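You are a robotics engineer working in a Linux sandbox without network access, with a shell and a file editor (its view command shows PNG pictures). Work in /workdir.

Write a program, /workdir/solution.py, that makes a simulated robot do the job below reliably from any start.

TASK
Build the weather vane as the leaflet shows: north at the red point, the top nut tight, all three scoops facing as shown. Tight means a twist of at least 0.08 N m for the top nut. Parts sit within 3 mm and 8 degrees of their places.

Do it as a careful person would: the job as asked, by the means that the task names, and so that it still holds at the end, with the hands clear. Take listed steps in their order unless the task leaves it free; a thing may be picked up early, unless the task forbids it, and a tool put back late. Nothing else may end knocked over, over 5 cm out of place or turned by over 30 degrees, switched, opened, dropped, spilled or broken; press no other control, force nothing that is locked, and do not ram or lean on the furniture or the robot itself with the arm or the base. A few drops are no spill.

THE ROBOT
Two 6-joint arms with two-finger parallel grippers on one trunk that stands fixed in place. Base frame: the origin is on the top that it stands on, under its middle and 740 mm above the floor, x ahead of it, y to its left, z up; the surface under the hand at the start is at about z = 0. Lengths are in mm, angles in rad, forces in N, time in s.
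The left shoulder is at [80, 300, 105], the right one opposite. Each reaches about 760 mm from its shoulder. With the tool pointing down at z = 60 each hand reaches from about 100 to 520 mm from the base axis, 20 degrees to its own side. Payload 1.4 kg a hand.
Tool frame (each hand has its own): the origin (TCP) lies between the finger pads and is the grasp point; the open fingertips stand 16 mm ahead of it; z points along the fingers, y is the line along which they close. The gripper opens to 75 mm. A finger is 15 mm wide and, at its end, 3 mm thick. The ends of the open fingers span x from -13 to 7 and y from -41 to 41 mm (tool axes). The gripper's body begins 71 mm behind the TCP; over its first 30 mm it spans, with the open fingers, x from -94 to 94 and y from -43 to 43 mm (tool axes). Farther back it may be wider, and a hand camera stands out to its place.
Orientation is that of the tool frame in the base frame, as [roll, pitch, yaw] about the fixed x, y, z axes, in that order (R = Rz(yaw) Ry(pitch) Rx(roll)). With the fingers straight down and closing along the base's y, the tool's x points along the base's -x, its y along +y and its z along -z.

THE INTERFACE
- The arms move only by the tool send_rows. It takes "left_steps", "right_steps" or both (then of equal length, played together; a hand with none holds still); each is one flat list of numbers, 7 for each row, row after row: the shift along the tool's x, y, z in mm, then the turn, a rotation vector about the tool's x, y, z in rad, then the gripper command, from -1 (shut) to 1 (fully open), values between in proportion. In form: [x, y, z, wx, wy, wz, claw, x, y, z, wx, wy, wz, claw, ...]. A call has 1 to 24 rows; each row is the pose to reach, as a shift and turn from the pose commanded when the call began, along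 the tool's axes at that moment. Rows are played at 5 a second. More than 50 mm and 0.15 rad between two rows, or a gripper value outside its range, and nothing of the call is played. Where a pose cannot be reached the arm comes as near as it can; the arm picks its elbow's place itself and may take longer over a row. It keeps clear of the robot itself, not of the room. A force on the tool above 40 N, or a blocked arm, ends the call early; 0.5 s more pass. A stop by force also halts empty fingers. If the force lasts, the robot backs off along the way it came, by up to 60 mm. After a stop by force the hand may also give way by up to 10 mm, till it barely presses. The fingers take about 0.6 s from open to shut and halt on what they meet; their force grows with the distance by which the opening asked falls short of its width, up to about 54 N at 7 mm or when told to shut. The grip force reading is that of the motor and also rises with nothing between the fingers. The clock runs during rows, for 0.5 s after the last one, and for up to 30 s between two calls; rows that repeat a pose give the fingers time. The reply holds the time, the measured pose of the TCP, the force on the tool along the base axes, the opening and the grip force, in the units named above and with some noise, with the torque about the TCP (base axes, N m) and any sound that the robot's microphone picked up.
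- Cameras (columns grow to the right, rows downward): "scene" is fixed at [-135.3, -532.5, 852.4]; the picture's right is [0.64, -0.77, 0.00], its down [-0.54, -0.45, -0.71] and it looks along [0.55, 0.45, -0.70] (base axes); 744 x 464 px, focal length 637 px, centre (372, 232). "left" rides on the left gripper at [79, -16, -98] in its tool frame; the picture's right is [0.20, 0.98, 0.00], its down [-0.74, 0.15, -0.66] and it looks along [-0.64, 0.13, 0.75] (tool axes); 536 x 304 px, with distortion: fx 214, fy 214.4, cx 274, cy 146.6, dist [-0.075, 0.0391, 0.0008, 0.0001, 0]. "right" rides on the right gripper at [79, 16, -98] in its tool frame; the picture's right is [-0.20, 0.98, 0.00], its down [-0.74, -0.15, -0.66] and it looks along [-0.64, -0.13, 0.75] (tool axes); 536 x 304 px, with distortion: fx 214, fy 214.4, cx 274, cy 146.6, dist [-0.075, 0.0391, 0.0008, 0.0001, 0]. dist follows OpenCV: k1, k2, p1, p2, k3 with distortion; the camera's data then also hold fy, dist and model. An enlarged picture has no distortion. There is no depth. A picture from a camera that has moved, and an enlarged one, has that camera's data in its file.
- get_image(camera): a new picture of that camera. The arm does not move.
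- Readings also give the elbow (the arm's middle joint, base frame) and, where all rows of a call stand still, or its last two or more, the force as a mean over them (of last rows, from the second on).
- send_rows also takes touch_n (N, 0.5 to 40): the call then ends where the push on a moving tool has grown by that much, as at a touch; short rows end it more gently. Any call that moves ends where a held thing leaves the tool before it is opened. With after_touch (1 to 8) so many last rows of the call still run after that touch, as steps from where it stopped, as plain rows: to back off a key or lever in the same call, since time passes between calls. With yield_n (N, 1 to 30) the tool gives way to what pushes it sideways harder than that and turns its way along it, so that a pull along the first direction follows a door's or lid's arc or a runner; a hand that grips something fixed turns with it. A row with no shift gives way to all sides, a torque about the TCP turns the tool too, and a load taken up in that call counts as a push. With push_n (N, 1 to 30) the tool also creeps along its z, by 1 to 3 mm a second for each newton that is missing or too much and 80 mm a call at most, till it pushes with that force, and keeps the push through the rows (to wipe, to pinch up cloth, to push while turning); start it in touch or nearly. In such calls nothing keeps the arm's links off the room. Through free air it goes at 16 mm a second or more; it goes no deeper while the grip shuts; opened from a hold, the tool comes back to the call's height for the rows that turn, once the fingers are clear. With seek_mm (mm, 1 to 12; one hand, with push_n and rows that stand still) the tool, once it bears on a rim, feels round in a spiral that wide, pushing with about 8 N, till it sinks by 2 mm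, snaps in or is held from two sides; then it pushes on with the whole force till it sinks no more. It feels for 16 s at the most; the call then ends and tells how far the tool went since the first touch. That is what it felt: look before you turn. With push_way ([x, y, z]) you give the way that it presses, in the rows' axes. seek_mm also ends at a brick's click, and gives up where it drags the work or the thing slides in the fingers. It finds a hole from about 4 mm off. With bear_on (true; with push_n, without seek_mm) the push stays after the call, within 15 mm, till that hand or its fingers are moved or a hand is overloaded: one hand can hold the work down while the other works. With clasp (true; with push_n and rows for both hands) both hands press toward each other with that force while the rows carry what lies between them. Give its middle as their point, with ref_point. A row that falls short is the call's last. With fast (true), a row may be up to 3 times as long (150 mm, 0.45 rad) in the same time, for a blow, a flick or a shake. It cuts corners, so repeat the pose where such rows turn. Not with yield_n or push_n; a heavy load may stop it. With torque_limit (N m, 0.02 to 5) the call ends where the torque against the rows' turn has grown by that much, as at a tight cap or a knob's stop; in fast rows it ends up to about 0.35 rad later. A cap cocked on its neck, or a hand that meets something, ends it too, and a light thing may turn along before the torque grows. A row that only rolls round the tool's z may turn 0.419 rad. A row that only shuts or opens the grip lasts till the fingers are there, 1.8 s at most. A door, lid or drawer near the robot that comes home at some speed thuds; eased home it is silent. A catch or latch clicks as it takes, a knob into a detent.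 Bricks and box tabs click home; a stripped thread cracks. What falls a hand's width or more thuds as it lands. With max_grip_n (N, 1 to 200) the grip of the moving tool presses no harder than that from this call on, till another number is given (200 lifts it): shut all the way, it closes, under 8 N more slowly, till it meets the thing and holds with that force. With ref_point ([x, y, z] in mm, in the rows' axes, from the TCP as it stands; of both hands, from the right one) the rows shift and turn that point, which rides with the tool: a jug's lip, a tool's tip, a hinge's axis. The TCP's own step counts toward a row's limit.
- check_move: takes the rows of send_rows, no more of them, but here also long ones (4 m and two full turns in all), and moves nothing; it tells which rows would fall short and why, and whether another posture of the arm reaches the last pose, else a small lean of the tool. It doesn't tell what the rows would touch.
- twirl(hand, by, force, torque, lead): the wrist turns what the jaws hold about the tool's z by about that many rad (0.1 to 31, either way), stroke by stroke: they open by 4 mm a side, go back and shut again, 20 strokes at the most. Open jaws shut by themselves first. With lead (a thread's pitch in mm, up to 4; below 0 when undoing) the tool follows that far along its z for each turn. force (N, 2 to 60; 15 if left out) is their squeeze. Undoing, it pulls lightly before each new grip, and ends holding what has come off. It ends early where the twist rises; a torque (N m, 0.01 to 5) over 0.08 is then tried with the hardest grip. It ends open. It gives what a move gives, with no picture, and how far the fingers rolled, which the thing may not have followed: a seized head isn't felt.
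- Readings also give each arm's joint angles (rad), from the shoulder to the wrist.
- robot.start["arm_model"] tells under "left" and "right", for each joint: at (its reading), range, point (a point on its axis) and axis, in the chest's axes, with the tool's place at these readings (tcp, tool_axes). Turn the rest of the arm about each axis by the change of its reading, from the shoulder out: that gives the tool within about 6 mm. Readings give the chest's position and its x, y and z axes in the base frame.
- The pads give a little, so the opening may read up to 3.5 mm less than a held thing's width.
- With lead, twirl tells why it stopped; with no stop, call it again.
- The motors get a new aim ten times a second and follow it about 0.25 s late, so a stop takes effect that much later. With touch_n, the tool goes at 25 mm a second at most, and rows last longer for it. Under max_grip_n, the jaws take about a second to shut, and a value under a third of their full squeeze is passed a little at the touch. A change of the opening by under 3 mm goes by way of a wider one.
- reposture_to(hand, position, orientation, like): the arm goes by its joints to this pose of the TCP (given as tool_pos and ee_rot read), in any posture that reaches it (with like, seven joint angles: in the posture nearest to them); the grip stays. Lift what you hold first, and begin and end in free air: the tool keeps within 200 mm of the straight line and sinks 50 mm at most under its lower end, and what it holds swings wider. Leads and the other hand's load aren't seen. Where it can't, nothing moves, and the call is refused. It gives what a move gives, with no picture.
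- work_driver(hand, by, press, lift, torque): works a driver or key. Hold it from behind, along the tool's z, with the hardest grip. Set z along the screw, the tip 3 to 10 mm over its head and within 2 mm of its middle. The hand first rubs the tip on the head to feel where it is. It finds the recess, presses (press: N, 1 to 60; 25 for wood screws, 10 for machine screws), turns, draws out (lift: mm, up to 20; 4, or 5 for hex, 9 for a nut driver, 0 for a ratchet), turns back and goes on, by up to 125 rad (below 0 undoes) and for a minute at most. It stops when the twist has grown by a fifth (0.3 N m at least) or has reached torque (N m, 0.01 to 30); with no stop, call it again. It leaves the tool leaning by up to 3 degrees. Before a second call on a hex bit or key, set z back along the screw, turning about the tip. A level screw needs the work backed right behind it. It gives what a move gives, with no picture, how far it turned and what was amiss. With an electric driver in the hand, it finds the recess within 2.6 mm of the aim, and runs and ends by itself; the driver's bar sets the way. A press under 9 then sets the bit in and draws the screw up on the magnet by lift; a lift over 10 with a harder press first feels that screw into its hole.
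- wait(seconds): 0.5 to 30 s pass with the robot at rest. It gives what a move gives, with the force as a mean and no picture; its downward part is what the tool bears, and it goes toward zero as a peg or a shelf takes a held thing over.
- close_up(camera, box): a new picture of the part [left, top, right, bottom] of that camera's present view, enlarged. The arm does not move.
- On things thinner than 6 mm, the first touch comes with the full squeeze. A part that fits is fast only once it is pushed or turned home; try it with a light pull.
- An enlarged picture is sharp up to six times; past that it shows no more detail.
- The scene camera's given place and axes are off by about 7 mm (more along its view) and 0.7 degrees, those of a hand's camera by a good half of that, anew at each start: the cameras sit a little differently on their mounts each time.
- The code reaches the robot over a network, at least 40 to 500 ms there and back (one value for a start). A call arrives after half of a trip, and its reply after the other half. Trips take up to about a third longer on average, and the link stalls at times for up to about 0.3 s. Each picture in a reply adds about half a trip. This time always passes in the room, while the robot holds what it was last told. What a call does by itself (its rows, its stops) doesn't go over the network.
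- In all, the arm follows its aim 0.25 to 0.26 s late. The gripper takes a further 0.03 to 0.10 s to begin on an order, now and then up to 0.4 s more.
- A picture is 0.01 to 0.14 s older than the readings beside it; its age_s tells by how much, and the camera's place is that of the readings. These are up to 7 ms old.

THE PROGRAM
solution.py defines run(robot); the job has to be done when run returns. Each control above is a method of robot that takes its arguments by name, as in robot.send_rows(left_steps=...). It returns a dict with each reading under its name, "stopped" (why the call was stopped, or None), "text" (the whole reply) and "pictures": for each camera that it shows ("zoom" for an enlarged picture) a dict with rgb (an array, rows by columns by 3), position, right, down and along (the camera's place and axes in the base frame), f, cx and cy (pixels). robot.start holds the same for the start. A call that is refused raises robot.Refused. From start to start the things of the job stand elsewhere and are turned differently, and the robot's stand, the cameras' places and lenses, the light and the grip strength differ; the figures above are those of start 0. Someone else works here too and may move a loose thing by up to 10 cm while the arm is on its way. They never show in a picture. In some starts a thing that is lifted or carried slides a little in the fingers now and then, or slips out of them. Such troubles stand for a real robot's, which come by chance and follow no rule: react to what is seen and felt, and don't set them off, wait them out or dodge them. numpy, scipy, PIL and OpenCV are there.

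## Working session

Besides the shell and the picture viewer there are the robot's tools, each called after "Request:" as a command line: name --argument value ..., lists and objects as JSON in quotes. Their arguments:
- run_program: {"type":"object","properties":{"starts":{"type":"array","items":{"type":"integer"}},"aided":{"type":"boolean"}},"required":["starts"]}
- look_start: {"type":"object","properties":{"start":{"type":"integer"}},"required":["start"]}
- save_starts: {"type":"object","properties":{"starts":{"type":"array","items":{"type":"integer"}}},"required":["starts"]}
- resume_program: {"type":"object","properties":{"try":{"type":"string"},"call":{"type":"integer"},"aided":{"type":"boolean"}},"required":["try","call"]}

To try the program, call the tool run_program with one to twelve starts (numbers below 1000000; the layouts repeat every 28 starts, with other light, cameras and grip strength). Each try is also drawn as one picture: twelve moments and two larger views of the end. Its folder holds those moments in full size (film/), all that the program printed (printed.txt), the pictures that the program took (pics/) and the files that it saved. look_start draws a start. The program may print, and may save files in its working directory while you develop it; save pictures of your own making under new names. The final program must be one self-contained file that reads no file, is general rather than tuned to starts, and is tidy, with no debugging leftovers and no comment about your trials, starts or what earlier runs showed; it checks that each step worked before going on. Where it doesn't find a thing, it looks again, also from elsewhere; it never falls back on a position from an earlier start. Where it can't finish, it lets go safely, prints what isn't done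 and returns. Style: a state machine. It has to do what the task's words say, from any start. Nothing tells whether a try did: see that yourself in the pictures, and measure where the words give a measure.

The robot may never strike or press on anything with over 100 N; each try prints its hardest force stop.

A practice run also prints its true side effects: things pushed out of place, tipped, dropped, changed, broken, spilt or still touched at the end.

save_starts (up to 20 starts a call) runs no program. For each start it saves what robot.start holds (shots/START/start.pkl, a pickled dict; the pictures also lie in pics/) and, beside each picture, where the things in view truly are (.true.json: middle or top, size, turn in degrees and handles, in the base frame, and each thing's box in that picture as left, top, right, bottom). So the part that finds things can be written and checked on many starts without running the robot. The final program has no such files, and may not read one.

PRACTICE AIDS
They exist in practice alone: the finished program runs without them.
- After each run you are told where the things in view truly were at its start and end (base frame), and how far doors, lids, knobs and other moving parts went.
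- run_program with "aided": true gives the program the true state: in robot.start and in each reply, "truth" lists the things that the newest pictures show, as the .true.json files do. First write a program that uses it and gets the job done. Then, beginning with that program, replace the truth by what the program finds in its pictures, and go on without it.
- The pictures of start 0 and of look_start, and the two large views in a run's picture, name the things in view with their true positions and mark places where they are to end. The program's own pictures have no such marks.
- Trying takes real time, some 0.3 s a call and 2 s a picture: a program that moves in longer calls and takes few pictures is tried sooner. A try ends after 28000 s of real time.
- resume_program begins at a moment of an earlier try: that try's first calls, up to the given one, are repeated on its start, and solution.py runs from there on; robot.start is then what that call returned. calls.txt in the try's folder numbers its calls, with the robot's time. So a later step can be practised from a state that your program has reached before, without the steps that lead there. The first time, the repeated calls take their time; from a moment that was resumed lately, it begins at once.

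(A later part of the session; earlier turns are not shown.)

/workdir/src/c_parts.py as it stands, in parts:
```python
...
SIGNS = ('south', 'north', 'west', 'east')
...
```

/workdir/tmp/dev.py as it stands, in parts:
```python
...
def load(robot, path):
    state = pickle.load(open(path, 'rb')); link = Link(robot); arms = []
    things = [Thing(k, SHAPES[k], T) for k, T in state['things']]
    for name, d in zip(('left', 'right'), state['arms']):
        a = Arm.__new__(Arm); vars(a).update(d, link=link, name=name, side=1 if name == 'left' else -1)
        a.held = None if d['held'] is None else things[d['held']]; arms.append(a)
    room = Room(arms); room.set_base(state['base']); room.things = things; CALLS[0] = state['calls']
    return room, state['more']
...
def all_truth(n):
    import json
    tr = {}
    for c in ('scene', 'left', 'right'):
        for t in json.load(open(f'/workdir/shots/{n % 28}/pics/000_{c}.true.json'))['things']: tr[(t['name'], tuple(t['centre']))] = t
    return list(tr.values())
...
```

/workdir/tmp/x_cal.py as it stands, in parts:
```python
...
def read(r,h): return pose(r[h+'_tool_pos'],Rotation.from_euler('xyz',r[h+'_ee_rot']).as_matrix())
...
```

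```bash
cd /workdir; cat src/k_work.py tmp/dev.py xb.sh; cat tmp/x2.py; cat tmp/x4.py
```

```text
# ---------------------------------------------------------------- taking and setting down

SIGN_TURNS = {'north': 0, 'west': 1, 'south': 2, 'east': 3}
SIGN_SEAT = DISC_TOP
STACK = {'sleeve': DISC_TOP, 'arrow': DISC_TOP + 65, 'wheel': DISC_TOP + 110, 'nut': SHOULDER}


def goal_of(room, kind):
    base = room.base.pose
    if kind in SIGNS:
        seat = base @ upright((0, 0, 0), SIGN_TURNS[kind] * np.pi / 2) @ pose((SOCKET_RING, 0, SIGN_SEAT))
        return Goal([seat, seat @ upright((0, 0, 0), np.pi)], 24)
    return Goal([base @ upright((0, 0, STACK[kind]), yaw * DEG) for yaw in range(0, 360, 10)], MAST_TOP - STACK[kind] + 12)


def look_at(room, arm, thing, spread=((2.5, 2.5, 1.2), 2 * DEG)):
    """Where a thing is by one close look at where it is thought to be."""
    view = room.screen(arm.look(thing.corners), [thing])
    starts = [thing.pose] + [start.pose for start in slide(thing.shape, [thing.pose], view, 10, 1, 0.7)]
    found = best_fit(thing.shape, starts, [view], stiffness(*spread))
    show('look ' + thing.kind, view, [(thing.shape, found.pose)], found, thing.pose)
    return found


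def grip_prior(arm, shift=2.0, turn=3 * DEG):
    """Information on a held part's pose: the pads fix it in three ways and leave three open."""
    loose = arm.held.kind == 'scoop'
    R = np.kron(np.eye(2), arm.tool[:3, :3])
    return R @ stiffness([shift, 1.0, shift], [turn if loose else 0.7 * DEG, turn, turn if loose else 0.7 * DEG]) @ R.T


def look_in_hand(room, arm):
    thing = arm.held
    thing.pose = arm.tool @ arm.grip
    view = room.screen(arm.look(thing.corners), [thing])
    thing.pose = arm.tool @ arm.grip
    found = best_fit(thing.shape, [thing.pose], [view], grip_prior(arm))
    show('hand ' + thing.kind, view, [(thing.shape, found.pose)], found, thing.pose)
    arm.grip = inv(arm.tool) @ found.pose
    return found


def take(room, thing, plan, force):
    arm = plan.arm
    arm.opening = plan.width + plan.spare
    q = arm.joints(backed_by(thing.pose @ plan.grip, (0, BACK_OFF)))
    room.make_way(arm, q, arm.load())
    room.travel(arm, q[1], rest=1)
    thing.pose = look_at(room, arm, thing).pose
    tool = thing.pose @ plan.grip
    arm.glide(backed_by(tool, [25])[0], 20)
    arm.glide(tool, 8, 1)
    arm.settle(tool, 1.2)
    arm.set_jaws(0, 2, max_grip_n=force)
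    report(arm, 'shut')
    slip = difference(inv(tool) @ arm.tool, np.eye(4)) * [1, 0, 1, 0, 1, 0]
    arm.held, arm.grip = thing, inv(plan.grip @ nudged(np.eye(4), slip))
    arm.glide(shifted(arm.tool, 20 * thing.pose[:3, 2] if thing.kind in SIGNS else 20 * Z), 5)
    report(arm, 'lifted')
    look_in_hand(room, arm)


def side_view(room, arm, postures, points):
    """Sends the second arm to where it sees the points across the first one's line of sight."""
    helper = room.other(arm)
    middle = points.mean(0)
    own = azimuth((arm.tool_at(postures[0]) @ arm.camera())[:3, 3] - middle)
    eyes, bearing, elevation, distance = room.around(middle, (150, 330), (5 * DEG, 50 * DEG))
    costs = 1.5 * np.cos(bearing - own) ** 2 + distance / 400 + np.abs(elevation - 20 * DEG)
    return room.visit(helper, points, eyes, costs, arm.body(postures, hand_balls(arm.side, arm.reading('grip_width') + 4)), 18)


def measure(room, arm, arms, target, points):
    """Where the held part is against the target, by pictures that show both."""
    thing, views = arm.held, [a.look(points) for a in arms]
    thing.pose = arm.tool @ arm.grip
    for view in views:
        room.screen(view, [target])
        found = fit(target.shape, target.pose, [view], stiffness(1.0, 0.15 * DEG), (3, 2, 1.2, 0.8))
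        show('anchor', view, [(target.shape, found.pose)], found, target.pose)
        if found.score > 0.3:
            view.pose = target.pose @ inv(found.pose) @ view.pose
        room.screen(view, [thing])
    sight = unit(thing.centre - views[-1].eye)
    starts = [shifted(thing.pose, depth * sight) for depth in (0, -3.5, 3.5, -7, 7)]
    found = best_fit(thing.shape, starts, views, grip_prior(arm), reaches=(3, 2, 1.2, 0.8))
    for view in views:
        show('held', view, [(thing.shape, found.pose)], found, thing.pose)
    arm.grip = inv(arm.tool) @ found.pose
    return found


def bear(arm, stages, rest=1):
    """Leads the held part through stages of (pose, force at its origin, rows)."""
    rows, (before, push, _) = [], stages[0]
    for T, force, count in stages[1:]:
        step = difference(T, before)
        for share in np.arange(1, count + 1) / count:
            P = nudged(before, step * share)
            rows.append(arm.pressing(P @ inv(arm.grip), P[:3, 3], push + share * (force - push)))
        before, push = T, force
    return arm.play(rows, rest)

# ---- development helpers
import pickle, time, os
np.set_printoptions(precision=2, suppress=True, linewidth=170)
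_shown = [0]
def show(name, view, items, found=None, before=None):
    im = (255 * (view.rgb / 255.) ** 0.7).astype(np.uint8).copy()
    for sh, T in items:
        t = Trace(sh, T, view, None, 400)
        if t.count:
            for p in t.pixels: cv2.circle(im, tuple(np.round(p * 16).astype(int)), 10, (0, 255, 0), -1, cv2.LINE_AA, 4)
    _shown[0] += 1
    text = '%03d %s' % (_shown[0], name) + (' %.2f' % found.score if found else '')
    cv2.putText(im, text, (4, 14), 0, 0.5, (255, 0, 255), 1)
    os.makedirs('dbg', exist_ok=True)
    cv2.imwrite('dbg/%03d.jpg' % _shown[0], im[:, :, ::-1])
    keep = dict(vars(view)); keep.pop('log'); keep.pop('layers'); keep.pop('known'); keep['blockers'] = [(_kind(s), T, m) for s, T, m in view.blockers]
    pickle.dump((name, keep, [(_kind(s), T) for s, T in items], before), open('dbg/%03d.pkl' % _shown[0], 'wb'))
    print(text, difference(found.pose, before) * [1, 1, 1, 57.3, 57.3, 57.3] if before is not None else '')
def _kind(s):
    return next((k for k, v in {**SHAPES, 'base': BASE, 'racks': RACKS}.items() if v is s), None)
LOG = []
def report(arm, what, ref=None):
    LOG.append((what, arm.side, arm.aim, arm.read_pose(), {k: v for k, v in arm.link.readings.items() if k.startswith(arm.name)}, arm.grip)); pickle.dump(LOG, open('log.pkl', 'wb'))
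    r = arm.link.readings; d = difference(arm.read_pose(), arm.aim) * [1, 1, 1, 57.3, 57.3, 57.3]
    extra = [l for l in r['text'].split('\n') if not l.startswith(('left', 'right', 'clock', 'chest', 'truth'))]
    print('  [%d t%.0f] %s lag' % (CALLS[0], r['clock'], what), d, 'F', np.array(r.get(arm.name + '_mean force', arm.reading('contact_force'))), 'w', arm.reading('grip_width'), arm.reading('gripper_force'),
          '' if ref is None else difference(arm.tool @ arm.grip, ref) * [1, 1, 1, 57.3, 57.3, 57.3], r['stopped'] or '', ' '.join(extra)[:300])
CALLS = [0]; SPENT = {}
class Counting:
    def __init__(self, robot): self._r = robot; self.start = robot.start; self.Refused = robot.Refused
    def __getattr__(self, name):
        def call(**k):
            t = time.time(); out = getattr(self._r, name)(**k); CALLS[0] += 1
            s = SPENT.setdefault(name, [0, 0]); s[0] += 1; s[1] += round(time.time() - t, 2)
            return out
        return call
def save(room, name, **more):
    state = dict(calls=CALLS[0], base=room.base.pose, things=[(t.kind, t.pose) for t in room.things], more=more,
                 arms=[dict(aim=a.aim, opening=a.opening, mount=a.mount, lens=a.lens, errors=a.errors, sightings=a.sightings, fingers=a.fingers, grip=a.grip, held=room.things.index(a.held) if a.held else None) for a in room.arms])
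    pickle.dump(state, open(name + '.pkl', 'wb')); print('SAVED', name, 'after call', CALLS[0], 'cpu %.0f' % time.process_time(), SPENT)
def load(robot, path):
    state = pickle.load(open(path, 'rb')); link = Link(robot); arms = []
    things = [Thing(k, SHAPES[k], T) for k, T in state['things']]
    for name, d in zip(('left', 'right'), state['arms']):
        a = Arm.__new__(Arm); vars(a).update(d, link=link, name=name, side=1 if name == 'left' else -1)
        a.held = None if d['held'] is None else things[d['held']]; arms.append(a)
    room = Room(arms); room.set_base(state['base']); room.things = things; CALLS[0] = state['calls']
    return room, state['more']
def from_truth(room, truth):
    b = [t for t in truth if 'base' in t['name']][0]['centre']; W = room.base.pose @ inv(upright((b[0], b[1], 11)))
    for t in truth:
        kind = [k for k in SHAPES if k in t['name']]
        if kind and kind[0] != 'scoop':
            sh = SHAPES[kind[0]]; yaw = t['yaw'] * DEG + (np.pi / 2 if kind[0] in SIGNS else 0)
            T = upright(t['centre'], yaw) @ pose((0, 0, -t['size'][2] / 2))
            room.things.append(Thing(kind[0], sh, W @ T))
def all_truth(n):
    import json
    tr = {}
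    for c in ('scene', 'left', 'right'):
        for t in json.load(open(f'/workdir/shots/{n % 28}/pics/000_{c}.true.json'))['things']: tr[(t['name'], tuple(t['centre']))] = t
    return list(tr.values())
def start_number():
    return int(os.path.basename(os.getcwd()).split('start')[1].split('_')[0])
#!/bin/bash
# usage: xb.sh LIMIT files...   (development build with watchdog)
L=$1; shift
(cat "$@"; echo; echo "LIMIT = $L"; cat tmp/watchdog.py) > solution.py; python3 -m py_compile solution.py

def run(robot):
    robot = Counting(robot); room, more = load(robot, '/workdir/runs/009_start0/above_south.pkl'); seat = more['seat']
    arm = room.arms[0]; arms = room.arms[::-1]; points = apply(seat, box(20, 40, (0, 62)))
    report(arm, 'start', seat)
    out = unit((seat[:3, 3] - room.base.pose[:3, 3]) * [1, 1, 0]); side = np.cross(Z, out); side *= np.sign(side @ arm.tool[:3, 0])
    tilt = np.cross(Z, out) * 7 * DEG + np.cross(Z, side) * 5 * DEG
    mouth = shifted(seat, 12 * Z)
    def part(share, shift): return shifted(turned_about(mouth, mouth[:3, 3], tilt * share), shift)
    def row(share, shift, force):
        P = part(share, shift); return arm.pressing(P @ inv(arm.grip), P[:3, 3], force)
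    def ramp(a, b, n):
        arm.play([row(*[x + (y - x) * (k + 1) / n for x, y in zip(a, b)]) for k in range(n)], 2)
    off = -1.6 * out - 2.2 * side; O = np.zeros(3)
    A = (0, 3 * Z, O); B = (1, off + 4 * Z, O); C = (1, off + 0.3 * Z, -2.5 * Z); D = (1, -0.5 * Z, -2.5 * Z + 1.2 * out + 1.2 * side)
    E = (0.5, -2.5 * Z, -3 * Z + 0.8 * out + 0.8 * side); F = (0, -5 * Z, -3 * Z + 0.3 * out + 0.3 * side); G = (0, -12 * Z, -3 * Z); H = (0, -12 * Z, -8 * Z); I = (0, -12 * Z, -15 * Z)
    for name, a, b, n in (('tilt', A, B, 5), ('touch', B, C, 5), ('sweep', C, D, 8), ('half', D, E, 5), ('straight', E, F, 5), ('down', F, G, 6), ('push8', G, H, 4), ('push15', H, I, 4)):
        ramp(a, b, n); report(arm, name, seat)
        if name in ('touch', 'sweep', 'straight', 'push15'):
            v = arms[0].look(apply(seat, box(16, 30, (5, 25))), 4); show(name, v, [])
            v = arms[1].look(apply(seat, box(16, 30, (5, 25))), 4); show(name, v, [])
    J = (0, -12 * Z, O); ramp(I, J, 4); report(arm, 'relax', seat)
    K = (0, -12 * Z, 3 * Z); ramp(J, K, 4); report(arm, 'pull', seat)
    ramp(K, G, 4); report(arm, 'back', seat)
    ramp(G, J, 4); report(arm, 'relax', seat)
    thing = arm.held
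    arm.set_jaws(14, 1); arm.held = None; thing.pose = seat; report(arm, 'open')
    arm.play([shifted(arm.aim, 20 * Z), shifted(arm.aim, 40 * Z)], 4); report(arm, 'up')
    for a in arms:
        found = look_at(room, a, thing)

def truth_of(reply, *names):
    return [(t['name'], t['centre'], t['yaw']) for t in reply.get('truth', []) if any(n in t['name'] for n in names)]

def thread_on(room, kind, force=20):
    O = np.zeros(3)
    thing = [t for t in room.things if t.kind == kind][0]
    goal = goal_of(room, kind)
    if kind == 'wheel':
        arm = room.arms[1]; room.park(room.other(arm)); eyes, _, elevation, distance = room.around(thing.centre, (220, 300), (40 * DEG, 80 * DEG))
        room.visit(arm, thing.corners[::6] + 30 * Z, eyes, distance / 400); T = thing.pose
        view = room.screen(arm.look(thing.corners, 30), [thing])
        st = slide(thing.shape, [T @ upright(O, k * 6 * DEG) for k in range(20)], view, 30, 3)
        found = max((fit(thing.shape, s.pose, [view], stiffness(4, 5 * DEG)) for s in st), key=lambda f: f.score)
        show('wheel', view, [(thing.shape, found.pose)], found, thing.pose); thing.pose = found.pose
    plan = Planner(room, thing).plan(thing.pose, goal, room.arms); arm = plan.arm
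    print(kind, arm.name, 'cost', plan.cost, 'lean', angle_between(plan.grip[:3, 2], -Z) / DEG)
    take(room, thing, plan, force)
    seat = plan.goal; top = MAST_TOP - STACK[kind]
    q = arm.joints(raised_by(seat @ inv(arm.grip), (top + 10, top / 2, 0)))
    room.make_way(arm, q, arm.load()); room.travel(arm, q[0])
    points = apply(seat, box(16, 16, (top - 15, top + 25)))
    arms = [room.other(arm), arm] if side_view(room, arm, q, points) else [arm]
    points = apply(seat, box(24, 24, (top - 50, top + 40)))
    measure(room, arm, arms, room.base, points)
    at = lambda h: shifted(seat, h * Z)
    arm.glide(at(top + 3) @ inv(arm.grip), 4, 2); report(arm, 'above', at(top))
    measure(room, arm, arms, room.base, points)
    last = [(at(top + 3), O, 0)]
    def go(name, *stages):
        bear(arm, [last[0], *stages], 2); last[0] = stages[-1]; report(arm, name, at(0))
        return (arm.tool @ arm.grip)[2, 3] - at(top)[2, 3]
    if kind == 'wheel':
        go('tip', (at(top - 2), O, 5), (at(top - 4), -0.8 * Z, 3))
        go('thread', (at(top - 12), -0.5 * Z, 5), (at(top - 14), -1 * Z, 4))
        go('slide', (at(2), -0.5 * Z, 8))
        go('seat', (at(0), -2 * Z, 4)); go('relax', (at(0), O, 3))
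        arm.set_jaws(plan.width + 9, 1); arm.held = None; thing.pose = seat
        arm.glide(backed_by(arm.tool, [35])[0])
        for a in arms: found = look_at(room, a, thing)
        thing.pose = found.pose
    else:
        for h in (top - 1, top - 3, top - 6):
            go('down', (at(h), -1.5 * Z, 4))
            show('nut', arms[0].look(apply(seat, box(30, 30, (-5, 35))), 4), [])
    return arm, arms, thing, seat

def run(robot):
    robot = Counting(robot); n = start_number(); room, more = load(robot, '/workdir/runs/012_start%d/done_arrow.pkl' % n)
    thread_on(room, 'wheel'); save(room, 'done_wheel')
    arm, arms, thing, seat = thread_on(room, 'nut', 15)
    save(room, 'nut_on', seat=seat, arm=arm.side)
    print(truth_of(robot._r.get_image(camera=arms[0].name), 'nut', 'wheel'))
```

```bash
cd /workdir; cat tmp/x5.py tmp/x7.py tmp/t4.py tmp/mock.py tmp/mt.py tmp/mo.py
```

```text
def truth_of(reply, *names):
    return [(t['centre'], t['yaw'], t['tilt']) for t in reply.get('truth', []) if any(n in t['name'] for n in names)]

def turn_range(room, arm, thing, T, grip):
    yaws = np.arange(0, 720, 5) * DEG
    q = arm.joints(np.array([T @ upright((0, 0, 0), -y) @ grip for y in yaws]))
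    ok = comfort(q) > 0.03
    ok[ok] = room.clearance(arm, q[ok], hand_balls(arm.side, 40), room.obstacles(but=[thing]), 10) > 2
    best, run = (0, 0), 0
    for i, o in enumerate(ok):
        run = run + 1 if o and (run == 0 or np.abs(q[i] - q[i - 1]).max() < 0.3) else 0
        best = max(best, (run, -i))
    return -yaws[-best[1] - best[0] + 1], (best[0] - 1) * 5 * DEG, q[-best[1] - best[0] + 1:-best[1] + 1]

def run(robot):
    robot = Counting(robot); room, more = load(robot, '/workdir/runs/013_start0/done_wheel.pkl')
    O = np.zeros(3); kind = 'nut'
    thing = [t for t in room.things if t.kind == kind][0]
    goal = goal_of(room, kind)
    for a in room.arms:
        for lean in range(10, 70, 10):
            print(a.name, lean, turn_range(room, a, thing, goal.poses[0], leaning((0, 0, 11), 0, lean * DEG) @ pose((3, 0, -6)))[1] / DEG)
    P = Planner(room, thing); leans = np.arccos(-P.grips[:, 2, 2]) / DEG
    plan = P.plan(thing.pose, goal, room.arms, np.abs(leans - 40) / 10); arm = plan.arm
    first, span, qs = turn_range(room, arm, thing, plan.goal, plan.grip)
    print(kind, arm.name, 'cost', plan.cost, 'lean', angle_between(plan.grip[:3, 2], -Z) / DEG, span / DEG)
    take(room, thing, plan, 12)
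    seat = plan.goal @ upright(O, first - 15 * DEG); top = MAST_TOP - STACK[kind]; span -= 15 * DEG
    q = arm.joints(raised_by(seat @ inv(arm.grip), (top + 10, top / 2, 0)))
    room.make_way(arm, np.vstack([q, qs]), arm.load()); room.travel(arm, q[0])
    points = apply(seat, box(16, 16, (top - 15, top + 25)))
    arms = [room.other(arm), arm] if side_view(room, arm, np.vstack([q, qs[::3]]), points) else [arm]
    points = apply(seat, box(24, 24, (top - 50, top + 40)))
    measure(room, arm, arms, room.base, points)
    at = lambda h, yaw=0: shifted(seat @ upright(O, -yaw), h * Z)
    arm.glide(at(top + 3) @ inv(arm.grip), 4, 2); report(arm, 'above', at(top))
    measure(room, arm, arms, room.base, points)
    last = [(at(top + 3), O, 0)]
    def go(name, *stages):
        bear(arm, [last[0], *stages], 2); last[0] = stages[-1]; report(arm, name, stages[-1][0] @ pose((0, 0, at(0)[2, 3] - stages[-1][0][2, 3])))
        print('   torque', arm.reading('wrist_torque'), truth_of(robot._r.get_image(camera=arms[0].name), 'nut', 'wheel')); CALLS[0] += 1
        show(name, arms[0].look(apply(seat, box(30, 30, (-5, 35))), 4), [])
        return (arm.tool @ arm.grip)[2, 3] - at(0)[2, 3]
    go('down', (at(top - 2), -1.0 * Z, 5))
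    h = go('down', (at(top - 3), -2.5 * Z, 4))
    save(room, 'nut_on', seat=seat, arm=arm.side, span=span, h=h)
    for k in range(4):
        last[0] = (at(h), -2.5 * Z, 0)
        h = go('turn', (at(h - 0.3, span), -2.5 * Z, int(span / 0.13) + 1))
        last[0] = (at(h, span), -2.5 * Z, 0)
        go('relax', (at(h, span), O, 2))
        arm.opening = 38; last[0] = (at(h, span), O, 0)
        go('back', (at(h, span), O, 2), (at(h), O, int(span / 0.13) + 1))
        arm.set_jaws(0, 2, max_grip_n=12); report(arm, 'shut', at(0))
    save(room, 'nut_turned', seat=seat, arm=arm.side, span=span, h=h)

def truth_of(reply, *names):
    return [(t['centre'], t['yaw'], t['tilt']) for t in reply.get('truth', []) if any(n in t['name'] for n in names)]

def turn_range(room, arm, thing, T, grip):
    yaws = np.arange(0, 720, 5) * DEG
    q = arm.joints(np.array([T @ upright((0, 0, 0), -y) @ grip for y in yaws]))
    ok = comfort(q) > 0.03
    ok[ok] = room.clearance(arm, q[ok], hand_balls(arm.side, 40), room.obstacles(but=[thing]), 10) > 2
    best, run = (0, 0), 0
    for i, o in enumerate(ok):
        run = run + 1 if o and (run == 0 or np.abs(q[i] - q[i - 1]).max() < 0.3) else 0
        best = max(best, (run, -i))
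    return -yaws[-best[1] - best[0] + 1], (best[0] - 1) * 5 * DEG, q[-best[1] - best[0] + 1:-best[1] + 1]


def run(robot):
    robot = Counting(robot); room, more = load(robot, '/workdir/runs/016_start0/done_nut.pkl')
    more = pickle.load(open('/workdir/runs/015_start0/nut_turned.pkl', 'rb'))['more']
    O = np.zeros(3); seat, span = more['seat'], more['span']; arm, helper = room.arms
    at = lambda h, yaw=0: shifted(seat @ upright(O, -yaw), h * Z)
    h = 0.0; arm.opening = 38
    arm.glide(at(h) @ inv(arm.grip), 8, 2)
    for force in (12, 20, 30, 42, 200):
        arm.set_jaws(0, 2, max_grip_n=force)
        print('grip', force, arm.reading('gripper_force'), arm.reading('grip_width'))
        old = 0
        for yaw in (15, 30, 50, 70, 60, 45):
            bear(arm, [(at(h, old * DEG), O, 0), (at(h, yaw * DEG), O, 5)], 3); old = yaw
            lag = difference(arm.read_pose(), arm.aim)
            tr = truth_of(robot._r.get_image(camera='right'), 'nut', 'wheel'); CALLS[0] += 1
            print('  ', yaw, 'lag %.2f' % (lag[5] / DEG), arm.reading('wrist_torque')[2], tr[-1], tr[0][1], arm.link.readings.get('sound', ''), [l for l in arm.link.readings['text'].split('\n') if not l.startswith(('left', 'right', 'clock', 'chest'))])
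            if yaw == 70: break
        arm.opening = 38
        bear(arm, [(at(h, old * DEG), O, 0), (at(h, old * DEG), O, 2), (at(h), O, 10)], 0)
    arm.glide(backed_by(arm.tool, [35])[0])
exec(open('/workdir/tmp/lib.py').read()); exec(open('/workdir/tmp/dev.py').read())
def setup(n):
    run=f'012_start{n}'; B=pickle.load(open(f'/workdir/runs/{run}/cal.pkl','rb'))['base']; tr=all_truth(n)
    b=[t for t in tr if 'base' in t['name']][0]['centre']; W=B@inv(upright((b[0],b[1],11)))
    class A: held=None
    room=Room([A(),A()]); room.set_base(B)
    truth=[(k,apply(W,t['centre']),t['tilt'],t['yaw']) for t in tr for k in SHAPES if k in t['name']]
    return run,room,truth
if __name__=='__main__':
  ims=[]
  for n in map(int,sys.argv[1:]):
    run,room,truth=setup(n)
    room.things=[Thing(k,SHAPES[k],upright(c-23*Z)) for k,c,_,_ in truth if k in SIGNS]
    for i in (1,6,11,16):
        v,_,_=dbg(run,i); t=time.time(); mask_known(room,v); out=[]; im=v.rgb.copy(); im[v.known]//=2
        for kind in ('scoop','nut','sleeve','arrow','wheel'):
            L=(coloured_leads if kind in HUES else plain_leads)(room,v,kind)
            d=[int(min([norm(p-c) for k,c,_,_ in truth if k==kind] or [999])) for p in L]
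            vis=[int(norm(c-v.eye)) for k,c,_,_ in truth if k==kind and v.sees(c[None])[0]]
            if d or vis: out.append(f'{kind}{vis}:{d}')
            for p in L: cv2.putText(im,kind[:2],tuple(v.project(p).astype(int)),0,.4,(255,0,255),1)
        print(n,i,'%.1fs'%(time.time()-t),' '.join(out)); ims.append(im)
  mosaic(ims,4)
import pickle,json,sys,numpy as np
from scipy.spatial.transform import Rotation as Ro
class Mock:
    class Refused(Exception): pass
    def __init__(s,n):
        s.start=pickle.load(open(f'/workdir/shots/{n}/start.pkl','rb')); s.r=dict(s.start,text='',stopped=None); s.n=0; s.rows=0; s.pics=0
        s.M={h:np.linalg.inv(s.T(h))@s.C(s.start['pictures'][h]) for h in('left','right')}
    def T(s,h):
        T=np.eye(4); T[:3,:3]=Ro.from_euler('xyz',s.r[h+'_ee_rot']).as_matrix(); T[:3,3]=s.r[h+'_tool_pos']; return T
    def C(s,p):
        T=np.eye(4); T[:3]=np.c_[p['right'],p['down'],p['along'],p['position']]; return T
    def send_rows(s,**k):
        s.n+=1
        for h in('left','right'):
            if h+'_steps' in k:
                rows=np.array(k[h+'_steps']).reshape(-1,7); a=np.vstack([np.zeros(7),rows]); s.rows+=len(rows)
                R=Ro.from_rotvec(a[:,3:6]); f=3 if k.get('fast') else 1
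                assert len(rows)<=24 and np.linalg.norm(np.diff(a[:,:3],axis=0),axis=1).max()<50*f and (R[1:]*R[:-1].inv()).magnitude().max()<0.15*f and np.isfinite(rows).all()
                R=Ro.from_euler('xyz',s.r[h+'_ee_rot']); s.r=dict(s.r,clock=s.r['clock']+len(rows)/5+0.5)
                s.r[h+'_tool_pos']=list(s.r[h+'_tool_pos']+R.apply(rows[-1,:3])); s.r[h+'_ee_rot']=list((R*Ro.from_rotvec(rows[-1,3:6])).as_euler('xyz'))
                s.r[h+'_grip_width']=37.5*(1+rows[-1,6])
        return s.r
    def pic(s,h):
        s.pics+=1; C=s.T(h)@s.M[h]; p=dict(s.start['pictures'][h]); p.pop('dist')
        return dict(p,right=C[:3,0],down=C[:3,1],along=C[:3,2],position=C[:3,3])
    def close_up(s,camera,box): return dict(pictures=dict(zoom=s.pic(camera)))
    def get_image(s,camera): return dict(truth=[dict(name="nut",centre=0,yaw=0,tilt=0)],pictures={camera:s.pic(camera)})
    def wait(s,seconds): return s.r
import sys; sys.path[:0]=['/workdir/tmp','/workdir']
import solution as S, numpy as np
from mock import Mock
n=S.start_number(); b=[t for t in S.all_truth(n) if 'base' in t['name']][0]['centre']; B=S.upright((b[0],b[1],11))
S.search_base=lambda v:S.Fit(B,.7,S.stiffness(.3,.002))
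S.fit_base=lambda v,g,r:S.Fit(B,.7,S.stiffness(.3,.002))
S.fit=lambda sh,st,*a,anchor=None,**k:S.Fit(st if anchor is None else anchor,.75,S.stiffness(.3,.002))
S.show=lambda *a,**k:None; S.report=lambda *a,**k:None
m=Mock(n)
if len(sys.argv)>1:
    import pickle; from scipy.spatial.transform import Rotation as Ro
    for h,a in zip(('left','right'),pickle.load(open(sys.argv[1],'rb'))['arms']):
        m.r[h+'_tool_pos']=list(a['aim'][:3,3]); m.r[h+'_ee_rot']=list(Ro.from_matrix(a['aim'][:3,:3]).as_euler('xyz')); m.r[h+'_grip_width']=a['opening']
    m.start=m.r
S.run(m); print(m.n,m.rows,m.pics,m.r['clock'])
import sys,glob,cv2,numpy as np
run=sys.argv[1]; n=int(sys.argv[2]); k=float(sys.argv[3])
ids=[]
for a in sys.argv[4:]:
    if '-' in a: x,y=a.split('-'); ids+=range(int(x),int(y)+1)
    else: ids.append(int(a))
ims=[cv2.imread(f'runs/{run}/dbg/{i:03d}.jpg') for i in ids]; ims=[cv2.resize(cv2.resize(i,(536,304)),None,fx=k,fy=k,interpolation=cv2.INTER_AREA if k<1 else cv2.INTER_CUBIC) for i in ims if i is not None]
while len(ims)%n: ims.append(ims[0]*0)
cv2.imwrite('tmp/a.png',np.vstack([np.hstack(ims[i:i+n]) for i in range(0,len(ims),n)]))
```

```bash
cd /workdir; cat tmp/lib.py tmp/watchdog.py; ls start0/pics shots/0 shots/0/pics runs; python3 -c "
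import json
for c in ('scene',):
    d=json.load(open(f'shots/0/pics/000_{c}.true.json'))
    for t in d['things']: print({k:v for k,v in t.items() if k!='box'})
"
```

```text
import pickle,glob,sys,json,time
for _f in sorted(glob.glob('/workdir/src/*.py')): exec(compile(open(_f).read(),_f,'exec'))
np.set_printoptions(precision=2,suppress=True,linewidth=170)
def rd(r,h): return pose(r[h+'_tool_pos'],Rotation.from_euler('xyz',r[h+'_ee_rot']).as_matrix())
def draw(view,items,k=1,gamma=0.7):
    im=cv2.resize((255*(view.rgb/255.)**gamma).astype(np.uint8),None,fx=k,fy=k,interpolation=cv2.INTER_CUBIC)
    for sh,T,*c in items:
        t=Trace(sh,T,view,None,2000)
        if t.count:
            for p in t.pixels: cv2.circle(im,tuple(np.round(((p+.5)*k-.5)*16).astype(int)),10,c[0] if c else (0,255,0),-1,cv2.LINE_AA,4)
    return im
def mosaic(ims,n,f='/workdir/tmp/a.png'):
    h=max(i.shape[0] for i in ims);w=max(i.shape[1] for i in ims)
    ims=[np.pad(i,((0,h-i.shape[0]),(0,w-i.shape[1]),(0,0))) for i in ims]
    while len(ims)%n: ims.append(ims[0]*0)
    cv2.imwrite(f,np.vstack([np.hstack(ims[i:i+n]) for i in range(0,len(ims),n)])[:,:,::-1])

ALL={**SHAPES,'base':BASE,'racks':RACKS}
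def dbg(run,i):
    name,d,items,before=pickle.load(open(f'/workdir/runs/{run}/dbg/{i:03d}.pkl','rb'))
    v=View.__new__(View); vars(v).update(d); v.blockers=[(ALL[k],T,m) for k,T,m in v.blockers if k]
    v.known=np.zeros(v.rgb.shape[:2],bool); v.layers={}
    v.log=np.log(cv2.GaussianBlur(v.rgb.astype(np.float32),(0,0),0.7)+14)
    return v,[(ALL[k],T) for k,T in items],before
def crop(v,items,k=3,w=180,h=200,g=0.7):
    im=draw(v,items,k,g); c=v.project(apply(items[0][1],items[0][0].middle)); x=int(np.clip(c[0]-w/2,0,v.size[0]-w)); y=int(np.clip(c[1]-h/2,0,v.size[1]-h))
    return im[y*k:(y+h)*k,x*k:(x+w)*k]


# ---- development only: wall-clock watchdog
def _guard(seconds):
    import os, sys, threading, time, ctypes, traceback
    ident = threading.get_ident()
    def watch():
        threading.Event().wait(seconds)
        print('WATCHDOG'); traceback.print_stack(sys._current_frames()[ident], file=sys.stdout); sys.stdout.flush()
        ctypes.pythonapi.PyThreadState_SetAsyncExc(ctypes.c_ulong(ident), ctypes.py_object(KeyboardInterrupt))
        threading.Event().wait(30)
        os._exit(3)
    threading.Thread(target=watch, daemon=True).start()
_inner_run = run
def run(robot):
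    _guard(LIMIT)
    return _inner_run(robot)
runs:
003_start3
004_start0
005_start1
006_start12
006_start15
006_start18
006_start27
007_start0
007_start7
008_start0
008_start29
008_start7
009_start0
009_start7
010_start0
011_start0
012_start0
012_start10
012_start13
012_start17
012_start19
012_start2
012_start25
012_start3
012_start5
012_start6
012_start7
012_start8
013_start0
014_start0
015_start0
016_start0
017_start0

shots/0:
pics
start.pkl

shots/0/pics:
000_left.json
000_left.png
000_left.true.json
000_right.json
000_right.png
000_right.true.json
000_scene.json
000_scene.png
000_scene.true.json

start0/pics:
000_left.json
000_left.png
000_right.json
000_right.png
000_scene.json
000_scene.png
{'name': 'north sign', 'centre': [465.0, 250.0, 38.0], 'size': [34.0, 5.0, 46.0], 'yaw': -90.0, 'tilt': 0, 'foot_top_z': [15.0, 61.0]}
{'name': 'east sign', 'centre': [465.0, 390.0, 38.0], 'size': [34.0, 5.0, 46.0], 'yaw': -90.0, 'tilt': 0, 'foot_top_z': [15.0, 61.0]}
{'name': 'south sign', 'centre': [465.0, 180.0, 38.0], 'size': [34.0, 5.0, 46.0], 'yaw': -90.0, 'tilt': 0, 'foot_top_z': [15.0, 61.0]}
{'name': 'west sign', 'centre': [465.0, 320.0, 38.0], 'size': [34.0, 5.0, 46.0], 'yaw': -90.0, 'tilt': 0, 'foot_top_z': [15.0, 61.0]}
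{'name': 'mast sleeve', 'centre': [369.0, 196.0, 44.0], 'size': [18.0, 18.0, 65.0], 'yaw': -12.0, 'tilt': 0, 'foot_top_z': [11.0, 76.0]}
{'name': 'wind arrow', 'centre': [186.0, 103.0, 34.0], 'size': [178.0, 19.0, 45.0], 'yaw': 103.0, 'tilt': 0, 'foot_top_z': [11.0, 56.0]}
{'name': 'three-armed wheel', 'centre': [553.0, -355.0, 18.0], 'size': [117.0, 135.0, 20.0], 'yaw': 7.0, 'tilt': 8, 'foot_top_z': [-1.0, 38.0]}
{'name': 'wind scoop', 'centre': [317.0, -227.0, 19.0], 'size': [40.0, 20.0, 58.0], 'yaw': 78.0, 'tilt': 75, 'foot_top_z': [1.0, 37.0]}
{'name': 'wind scoop', 'centre': [361.0, -262.0, 19.0], 'size': [40.0, 20.0, 58.0], 'yaw': 117.0, 'tilt': 75, 'foot_top_z': [1.0, 37.0]}
{'name': 'wind scoop', 'centre': [402.0, -390.0, 19.0], 'size': [40.0, 20.0, 58.0], 'yaw': 91.0, 'tilt': 75, 'foot_top_z': [1.0, 37.0]}
{'name': 'top nut', 'centre': [210.0, -149.0, 22.0], 'size': [26.0, 26.0, 22.0], 'yaw': -34.0, 'tilt': 0, 'foot_top_z': [11.0, 33.0]}
{'name': 'tennis ball', 'centre': [357.0, 515.0, 33.0], 'size': [66.0, 66.0, 66.0], 'yaw': 96.0, 'tilt': 0, 'foot_top_z': [0.0, 66.0]}
{'name': 'weather vane leaflet', 'centre': [661.0, 218.0, 133.0], 'size': [420.0, 193.0, 265.0], 'yaw': -88.0, 'tilt': 0, 'foot_top_z': [0.0, 265.0]}
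{'name': 'grey play board', 'centre': [360.0, 0.0, 16.0], 'size': [900.0, 350.0, 31.0], 'yaw': -90.0, 'tilt': 0, 'foot_top_z': [0.0, 31.0]}
{'name': 'compass base', 'centre': [320.0, 0.0, 90.0], 'size': [160.0, 160.0, 158.0], 'yaw': -90.0, 'tilt': 0, 'foot_top_z': [11.0, 169.0]}
```

View /workdir/start0/pics/000_scene.png

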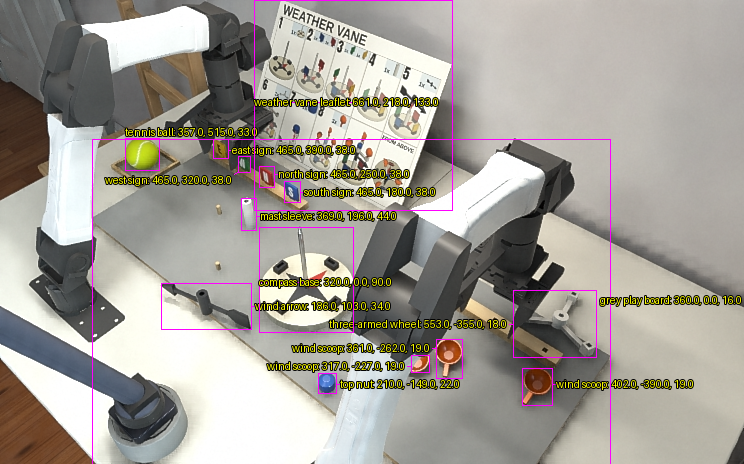

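```bash
cd /workdir; cat > tmp/t5.py <<'EOF'
exec(open('/workdir/tmp/lib.py').read()); exec(open('/workdir/tmp/dev.py').read())
for n in range(28):
    tr=all_truth(n); b=[t for t in tr if 'base' in t['name']][0]['centre']
    s=f'{n:2d} b{int(b[0])},{int(b[1])} '
    for k in ('sleeve','arrow','wheel','nut','scoop'):
        for t in tr:
            if k in t['name']: s+=f"{k[:2]}({t['centre'][0]:.0f},{t['centre'][1]:.0f},{t['centre'][2]:.0f}{' t%d'%t['tilt'] if t['tilt'] else ''}) "
    s+=' '.join(k[0] for k in SIGNS for t in tr if k in t['name'] and (t['tilt'] or abs(t['centre'][0]-b[0]-145)>2))
    print(s)
EOF
python3 tmp/t5.py
```

```text
 0 b320,0 sl(369,196,44) ar(186,103,34) wh(553,-355,18 t8) nu(210,-149,22) sc(317,-227,19 t75) sc(361,-262,19 t75) sc(402,-390,19 t75) 
 1 b320,-50 sl(384,-163,44) ar(521,237,34) wh(299,-310,21) nu(433,-135,22) sc(564,-245,29) sc(493,-339,24 t105) sc(538,-469,29) 
 2 b270,0 sl(459,376,44) ar(323,329,34) wh(246,-285,21) nu(398,-26,22) sc(506,-281,29) sc(446,-286,20 t76) sc(444,-418,19 t75) 
 3 b320,50 sl(225,206,44) ar(429,407,34) wh(295,-293,21) nu(451,53,22) sc(539,-108,29) sc(515,-263,19 t72) sc(560,-332,29) 
 4 b320,150 sl(358,262,44) ar(316,489,34) wh(354,-168,21) nu(323,-42,22) sc(564,-73,29) sc(520,-152,19 t75) sc(459,-290,19 t75) 
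 5 b320,-50 sl(330,-203,44) ar(287,271,34) wh(327,-319,21) nu(240,-198,22) sc(513,-282,19 t75) sc(538,-353,29) 
 6 b320,-50 sl(265,236,44) ar(246,71,34) wh(235,-375,21) nu(387,-274,22) sc(494,-239,19 t76) sc(462,-330,44) sc(544,-361,29) 
 7 b270,150 sl(321,313,44) ar(229,430,34) wh(484,-7,21 t8) nu(150,-113,22) sc(271,-51,19 t75) sc(438,-139,25 t109) sc(500,-156,29) 
 8 b320,-50 sl(141,-111,9 t90) ar(291,65,34) wh(287,-423,21) nu(212,-232,22) sc(341,-255,19 t75) sc(491,-305,25 t109) sc(520,-488,19 t73) 
 9 b320,50 sl(434,210,44) ar(301,390,34) wh(303,-218,21) nu(199,-76,22) sc(347,-105,19 t75) sc(536,-172,17 t55) sc(500,-352,19 t75) 
10 b320,50 sl(484,25,44) ar(527,511,23 t2) wh(509,-407,21) nu(209,-175,22) sc(515,-102,19 t75) sc(391,-206,19 t75) sc(553,-289,29) 
11 b320,0 sl(211,48,44) ar(313,326,34) wh(263,-328,21) nu(168,-141,11) sc(459,-74,19 t75) sc(345,-224,19 t75) sc(497,-319,19 t75) 
12 b320,0 sl(515,266,44) ar(329,371,34) wh(299,-335,21) nu(332,-172,22) sc(565,-68,9 t76) sc(556,-260,29) sc(488,-340,25 t111) 
13 b320,50 sl(376,-69,44) ar(522,450,34) wh(366,-202,21) nu(257,-163,22) sc(539,-141,29) sc(529,-317,19 t75) sc(369,-367,19 t75) 
14 b270,0 sl(171,231,44) ar(257,187,34) wh(362,-458,21) sc(326,-257,19 t75) sc(488,-320,17 t54) sc(494,-414,11 t94) 
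15 b320,50 sl(519,376,44) ar(483,99,34) wh(263,-245,21) nu(225,-119,22) sc(546,-144,29) sc(486,-191,25 t111) sc(474,-384,19 t75) 
16 b270,0 sl(246,329,44) ar(317,302,34) wh(276,-361,21) nu(382,-30,22) sc(447,-165,19 t75) sc(445,-291,20 t76) 
17 b270,150 sl(250,-15,44) ar(147,364,34) wh(245,-214,21) nu(163,19,22) sc(472,27,19 t75) sc(468,-44,19 t71) sc(457,-160,19 t75) 
18 b320,150 sl(523,384,44) ar(355,517,34) wh(265,-207,21) nu(303,-43,22) sc(538,-36,17 t54) sc(411,-112,19 t75) sc(412,-299,17 t54) 
19 b320,50 sl(175,160,33) ar(232,252,34) wh(283,-303,21) nu(240,-133,22) sc(375,-117,19 t75) sc(511,-234,19 t75) sc(451,-381,19 t75) 
20 b320,50 sl(460,-42,44) ar(273,359,34) wh(317,-344,21) nu(169,-103,11) sc(413,-88,19 t75) sc(348,-157,19 t75) sc(514,-240,19 t75) 
21 b270,0 sl(303,404,44) ar(237,268,34) wh(253,-299,21) nu(225,-115,22) sc(386,-241,19 t75) sc(481,-266,17 t54) 
22 b320,50 sl(412,192,44) ar(252,304,34) wh(266,-298,21) nu(400,-127,22) sc(490,-175,24 t107) sc(545,-284,11 t94) sc(453,-359,19 t75) 
23 b320,-50 sl(238,252,44) ar(489,10,34) wh(380,-313,21) nu(455,-105,22) sc(509,-211,19 t75) sc(498,-299,19 t75) sc(536,-456,17 t54) 
24 b320,0 sl(198,-34,44) ar(397,299,34) wh(501,-467,18 t10) nu(321,-251,22) sc(442,-81,19 t75) sc(491,-282,24 t107) sc(501,-339,19 t75) 
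25 b320,100 sl(393,551,44 t4) ar(165,109,23 t2) wh(284,-251,21) nu(235,-26,22) sc(343,-58,19 t75) sc(430,-120,19 t75) sc(437,-321,19 t75) 
26 b320,0 sl(257,233,44) ar(415,372,34) wh(335,-305,21) nu(322,-204,22) sc(518,-226,19 t75) sc(462,-280,44) sc(437,-411,19 t75) 
27 b320,50 sl(193,112,44) ar(300,357,34) wh(212,-244,21) nu(239,-73,22) sc(557,-127,8 t75) sc(497,-222,19 t75) sc(559,-285,29) 
```

```bash
cd /workdir; ls tmp | head -80
```

```text
a.png
b.png
cal.pkl
calan.py
calfit.pkl
calfit.py
collect1.py
dev.py
dim2.py
dim3.py
dims.py
fing.py
fing2.out
fing2.py
kin0.py
leaf.py
lib.py
m0.png
m12.png
m18.png
m24.png
m6.png
m_start0
m_start13
m_start3
m_start5
mo.py
mock.py
models0.py
mt.py
offl.py
p_start12.png
p_start15.png
p_start18.png
p_start27.png
t1.py
t2.py
t3.py
t4.py
t5.py
watchdog.py
x1.py
x2.py
x3.py
x4.py
x5.py
x6.py
x7.py
x_cal.py
```

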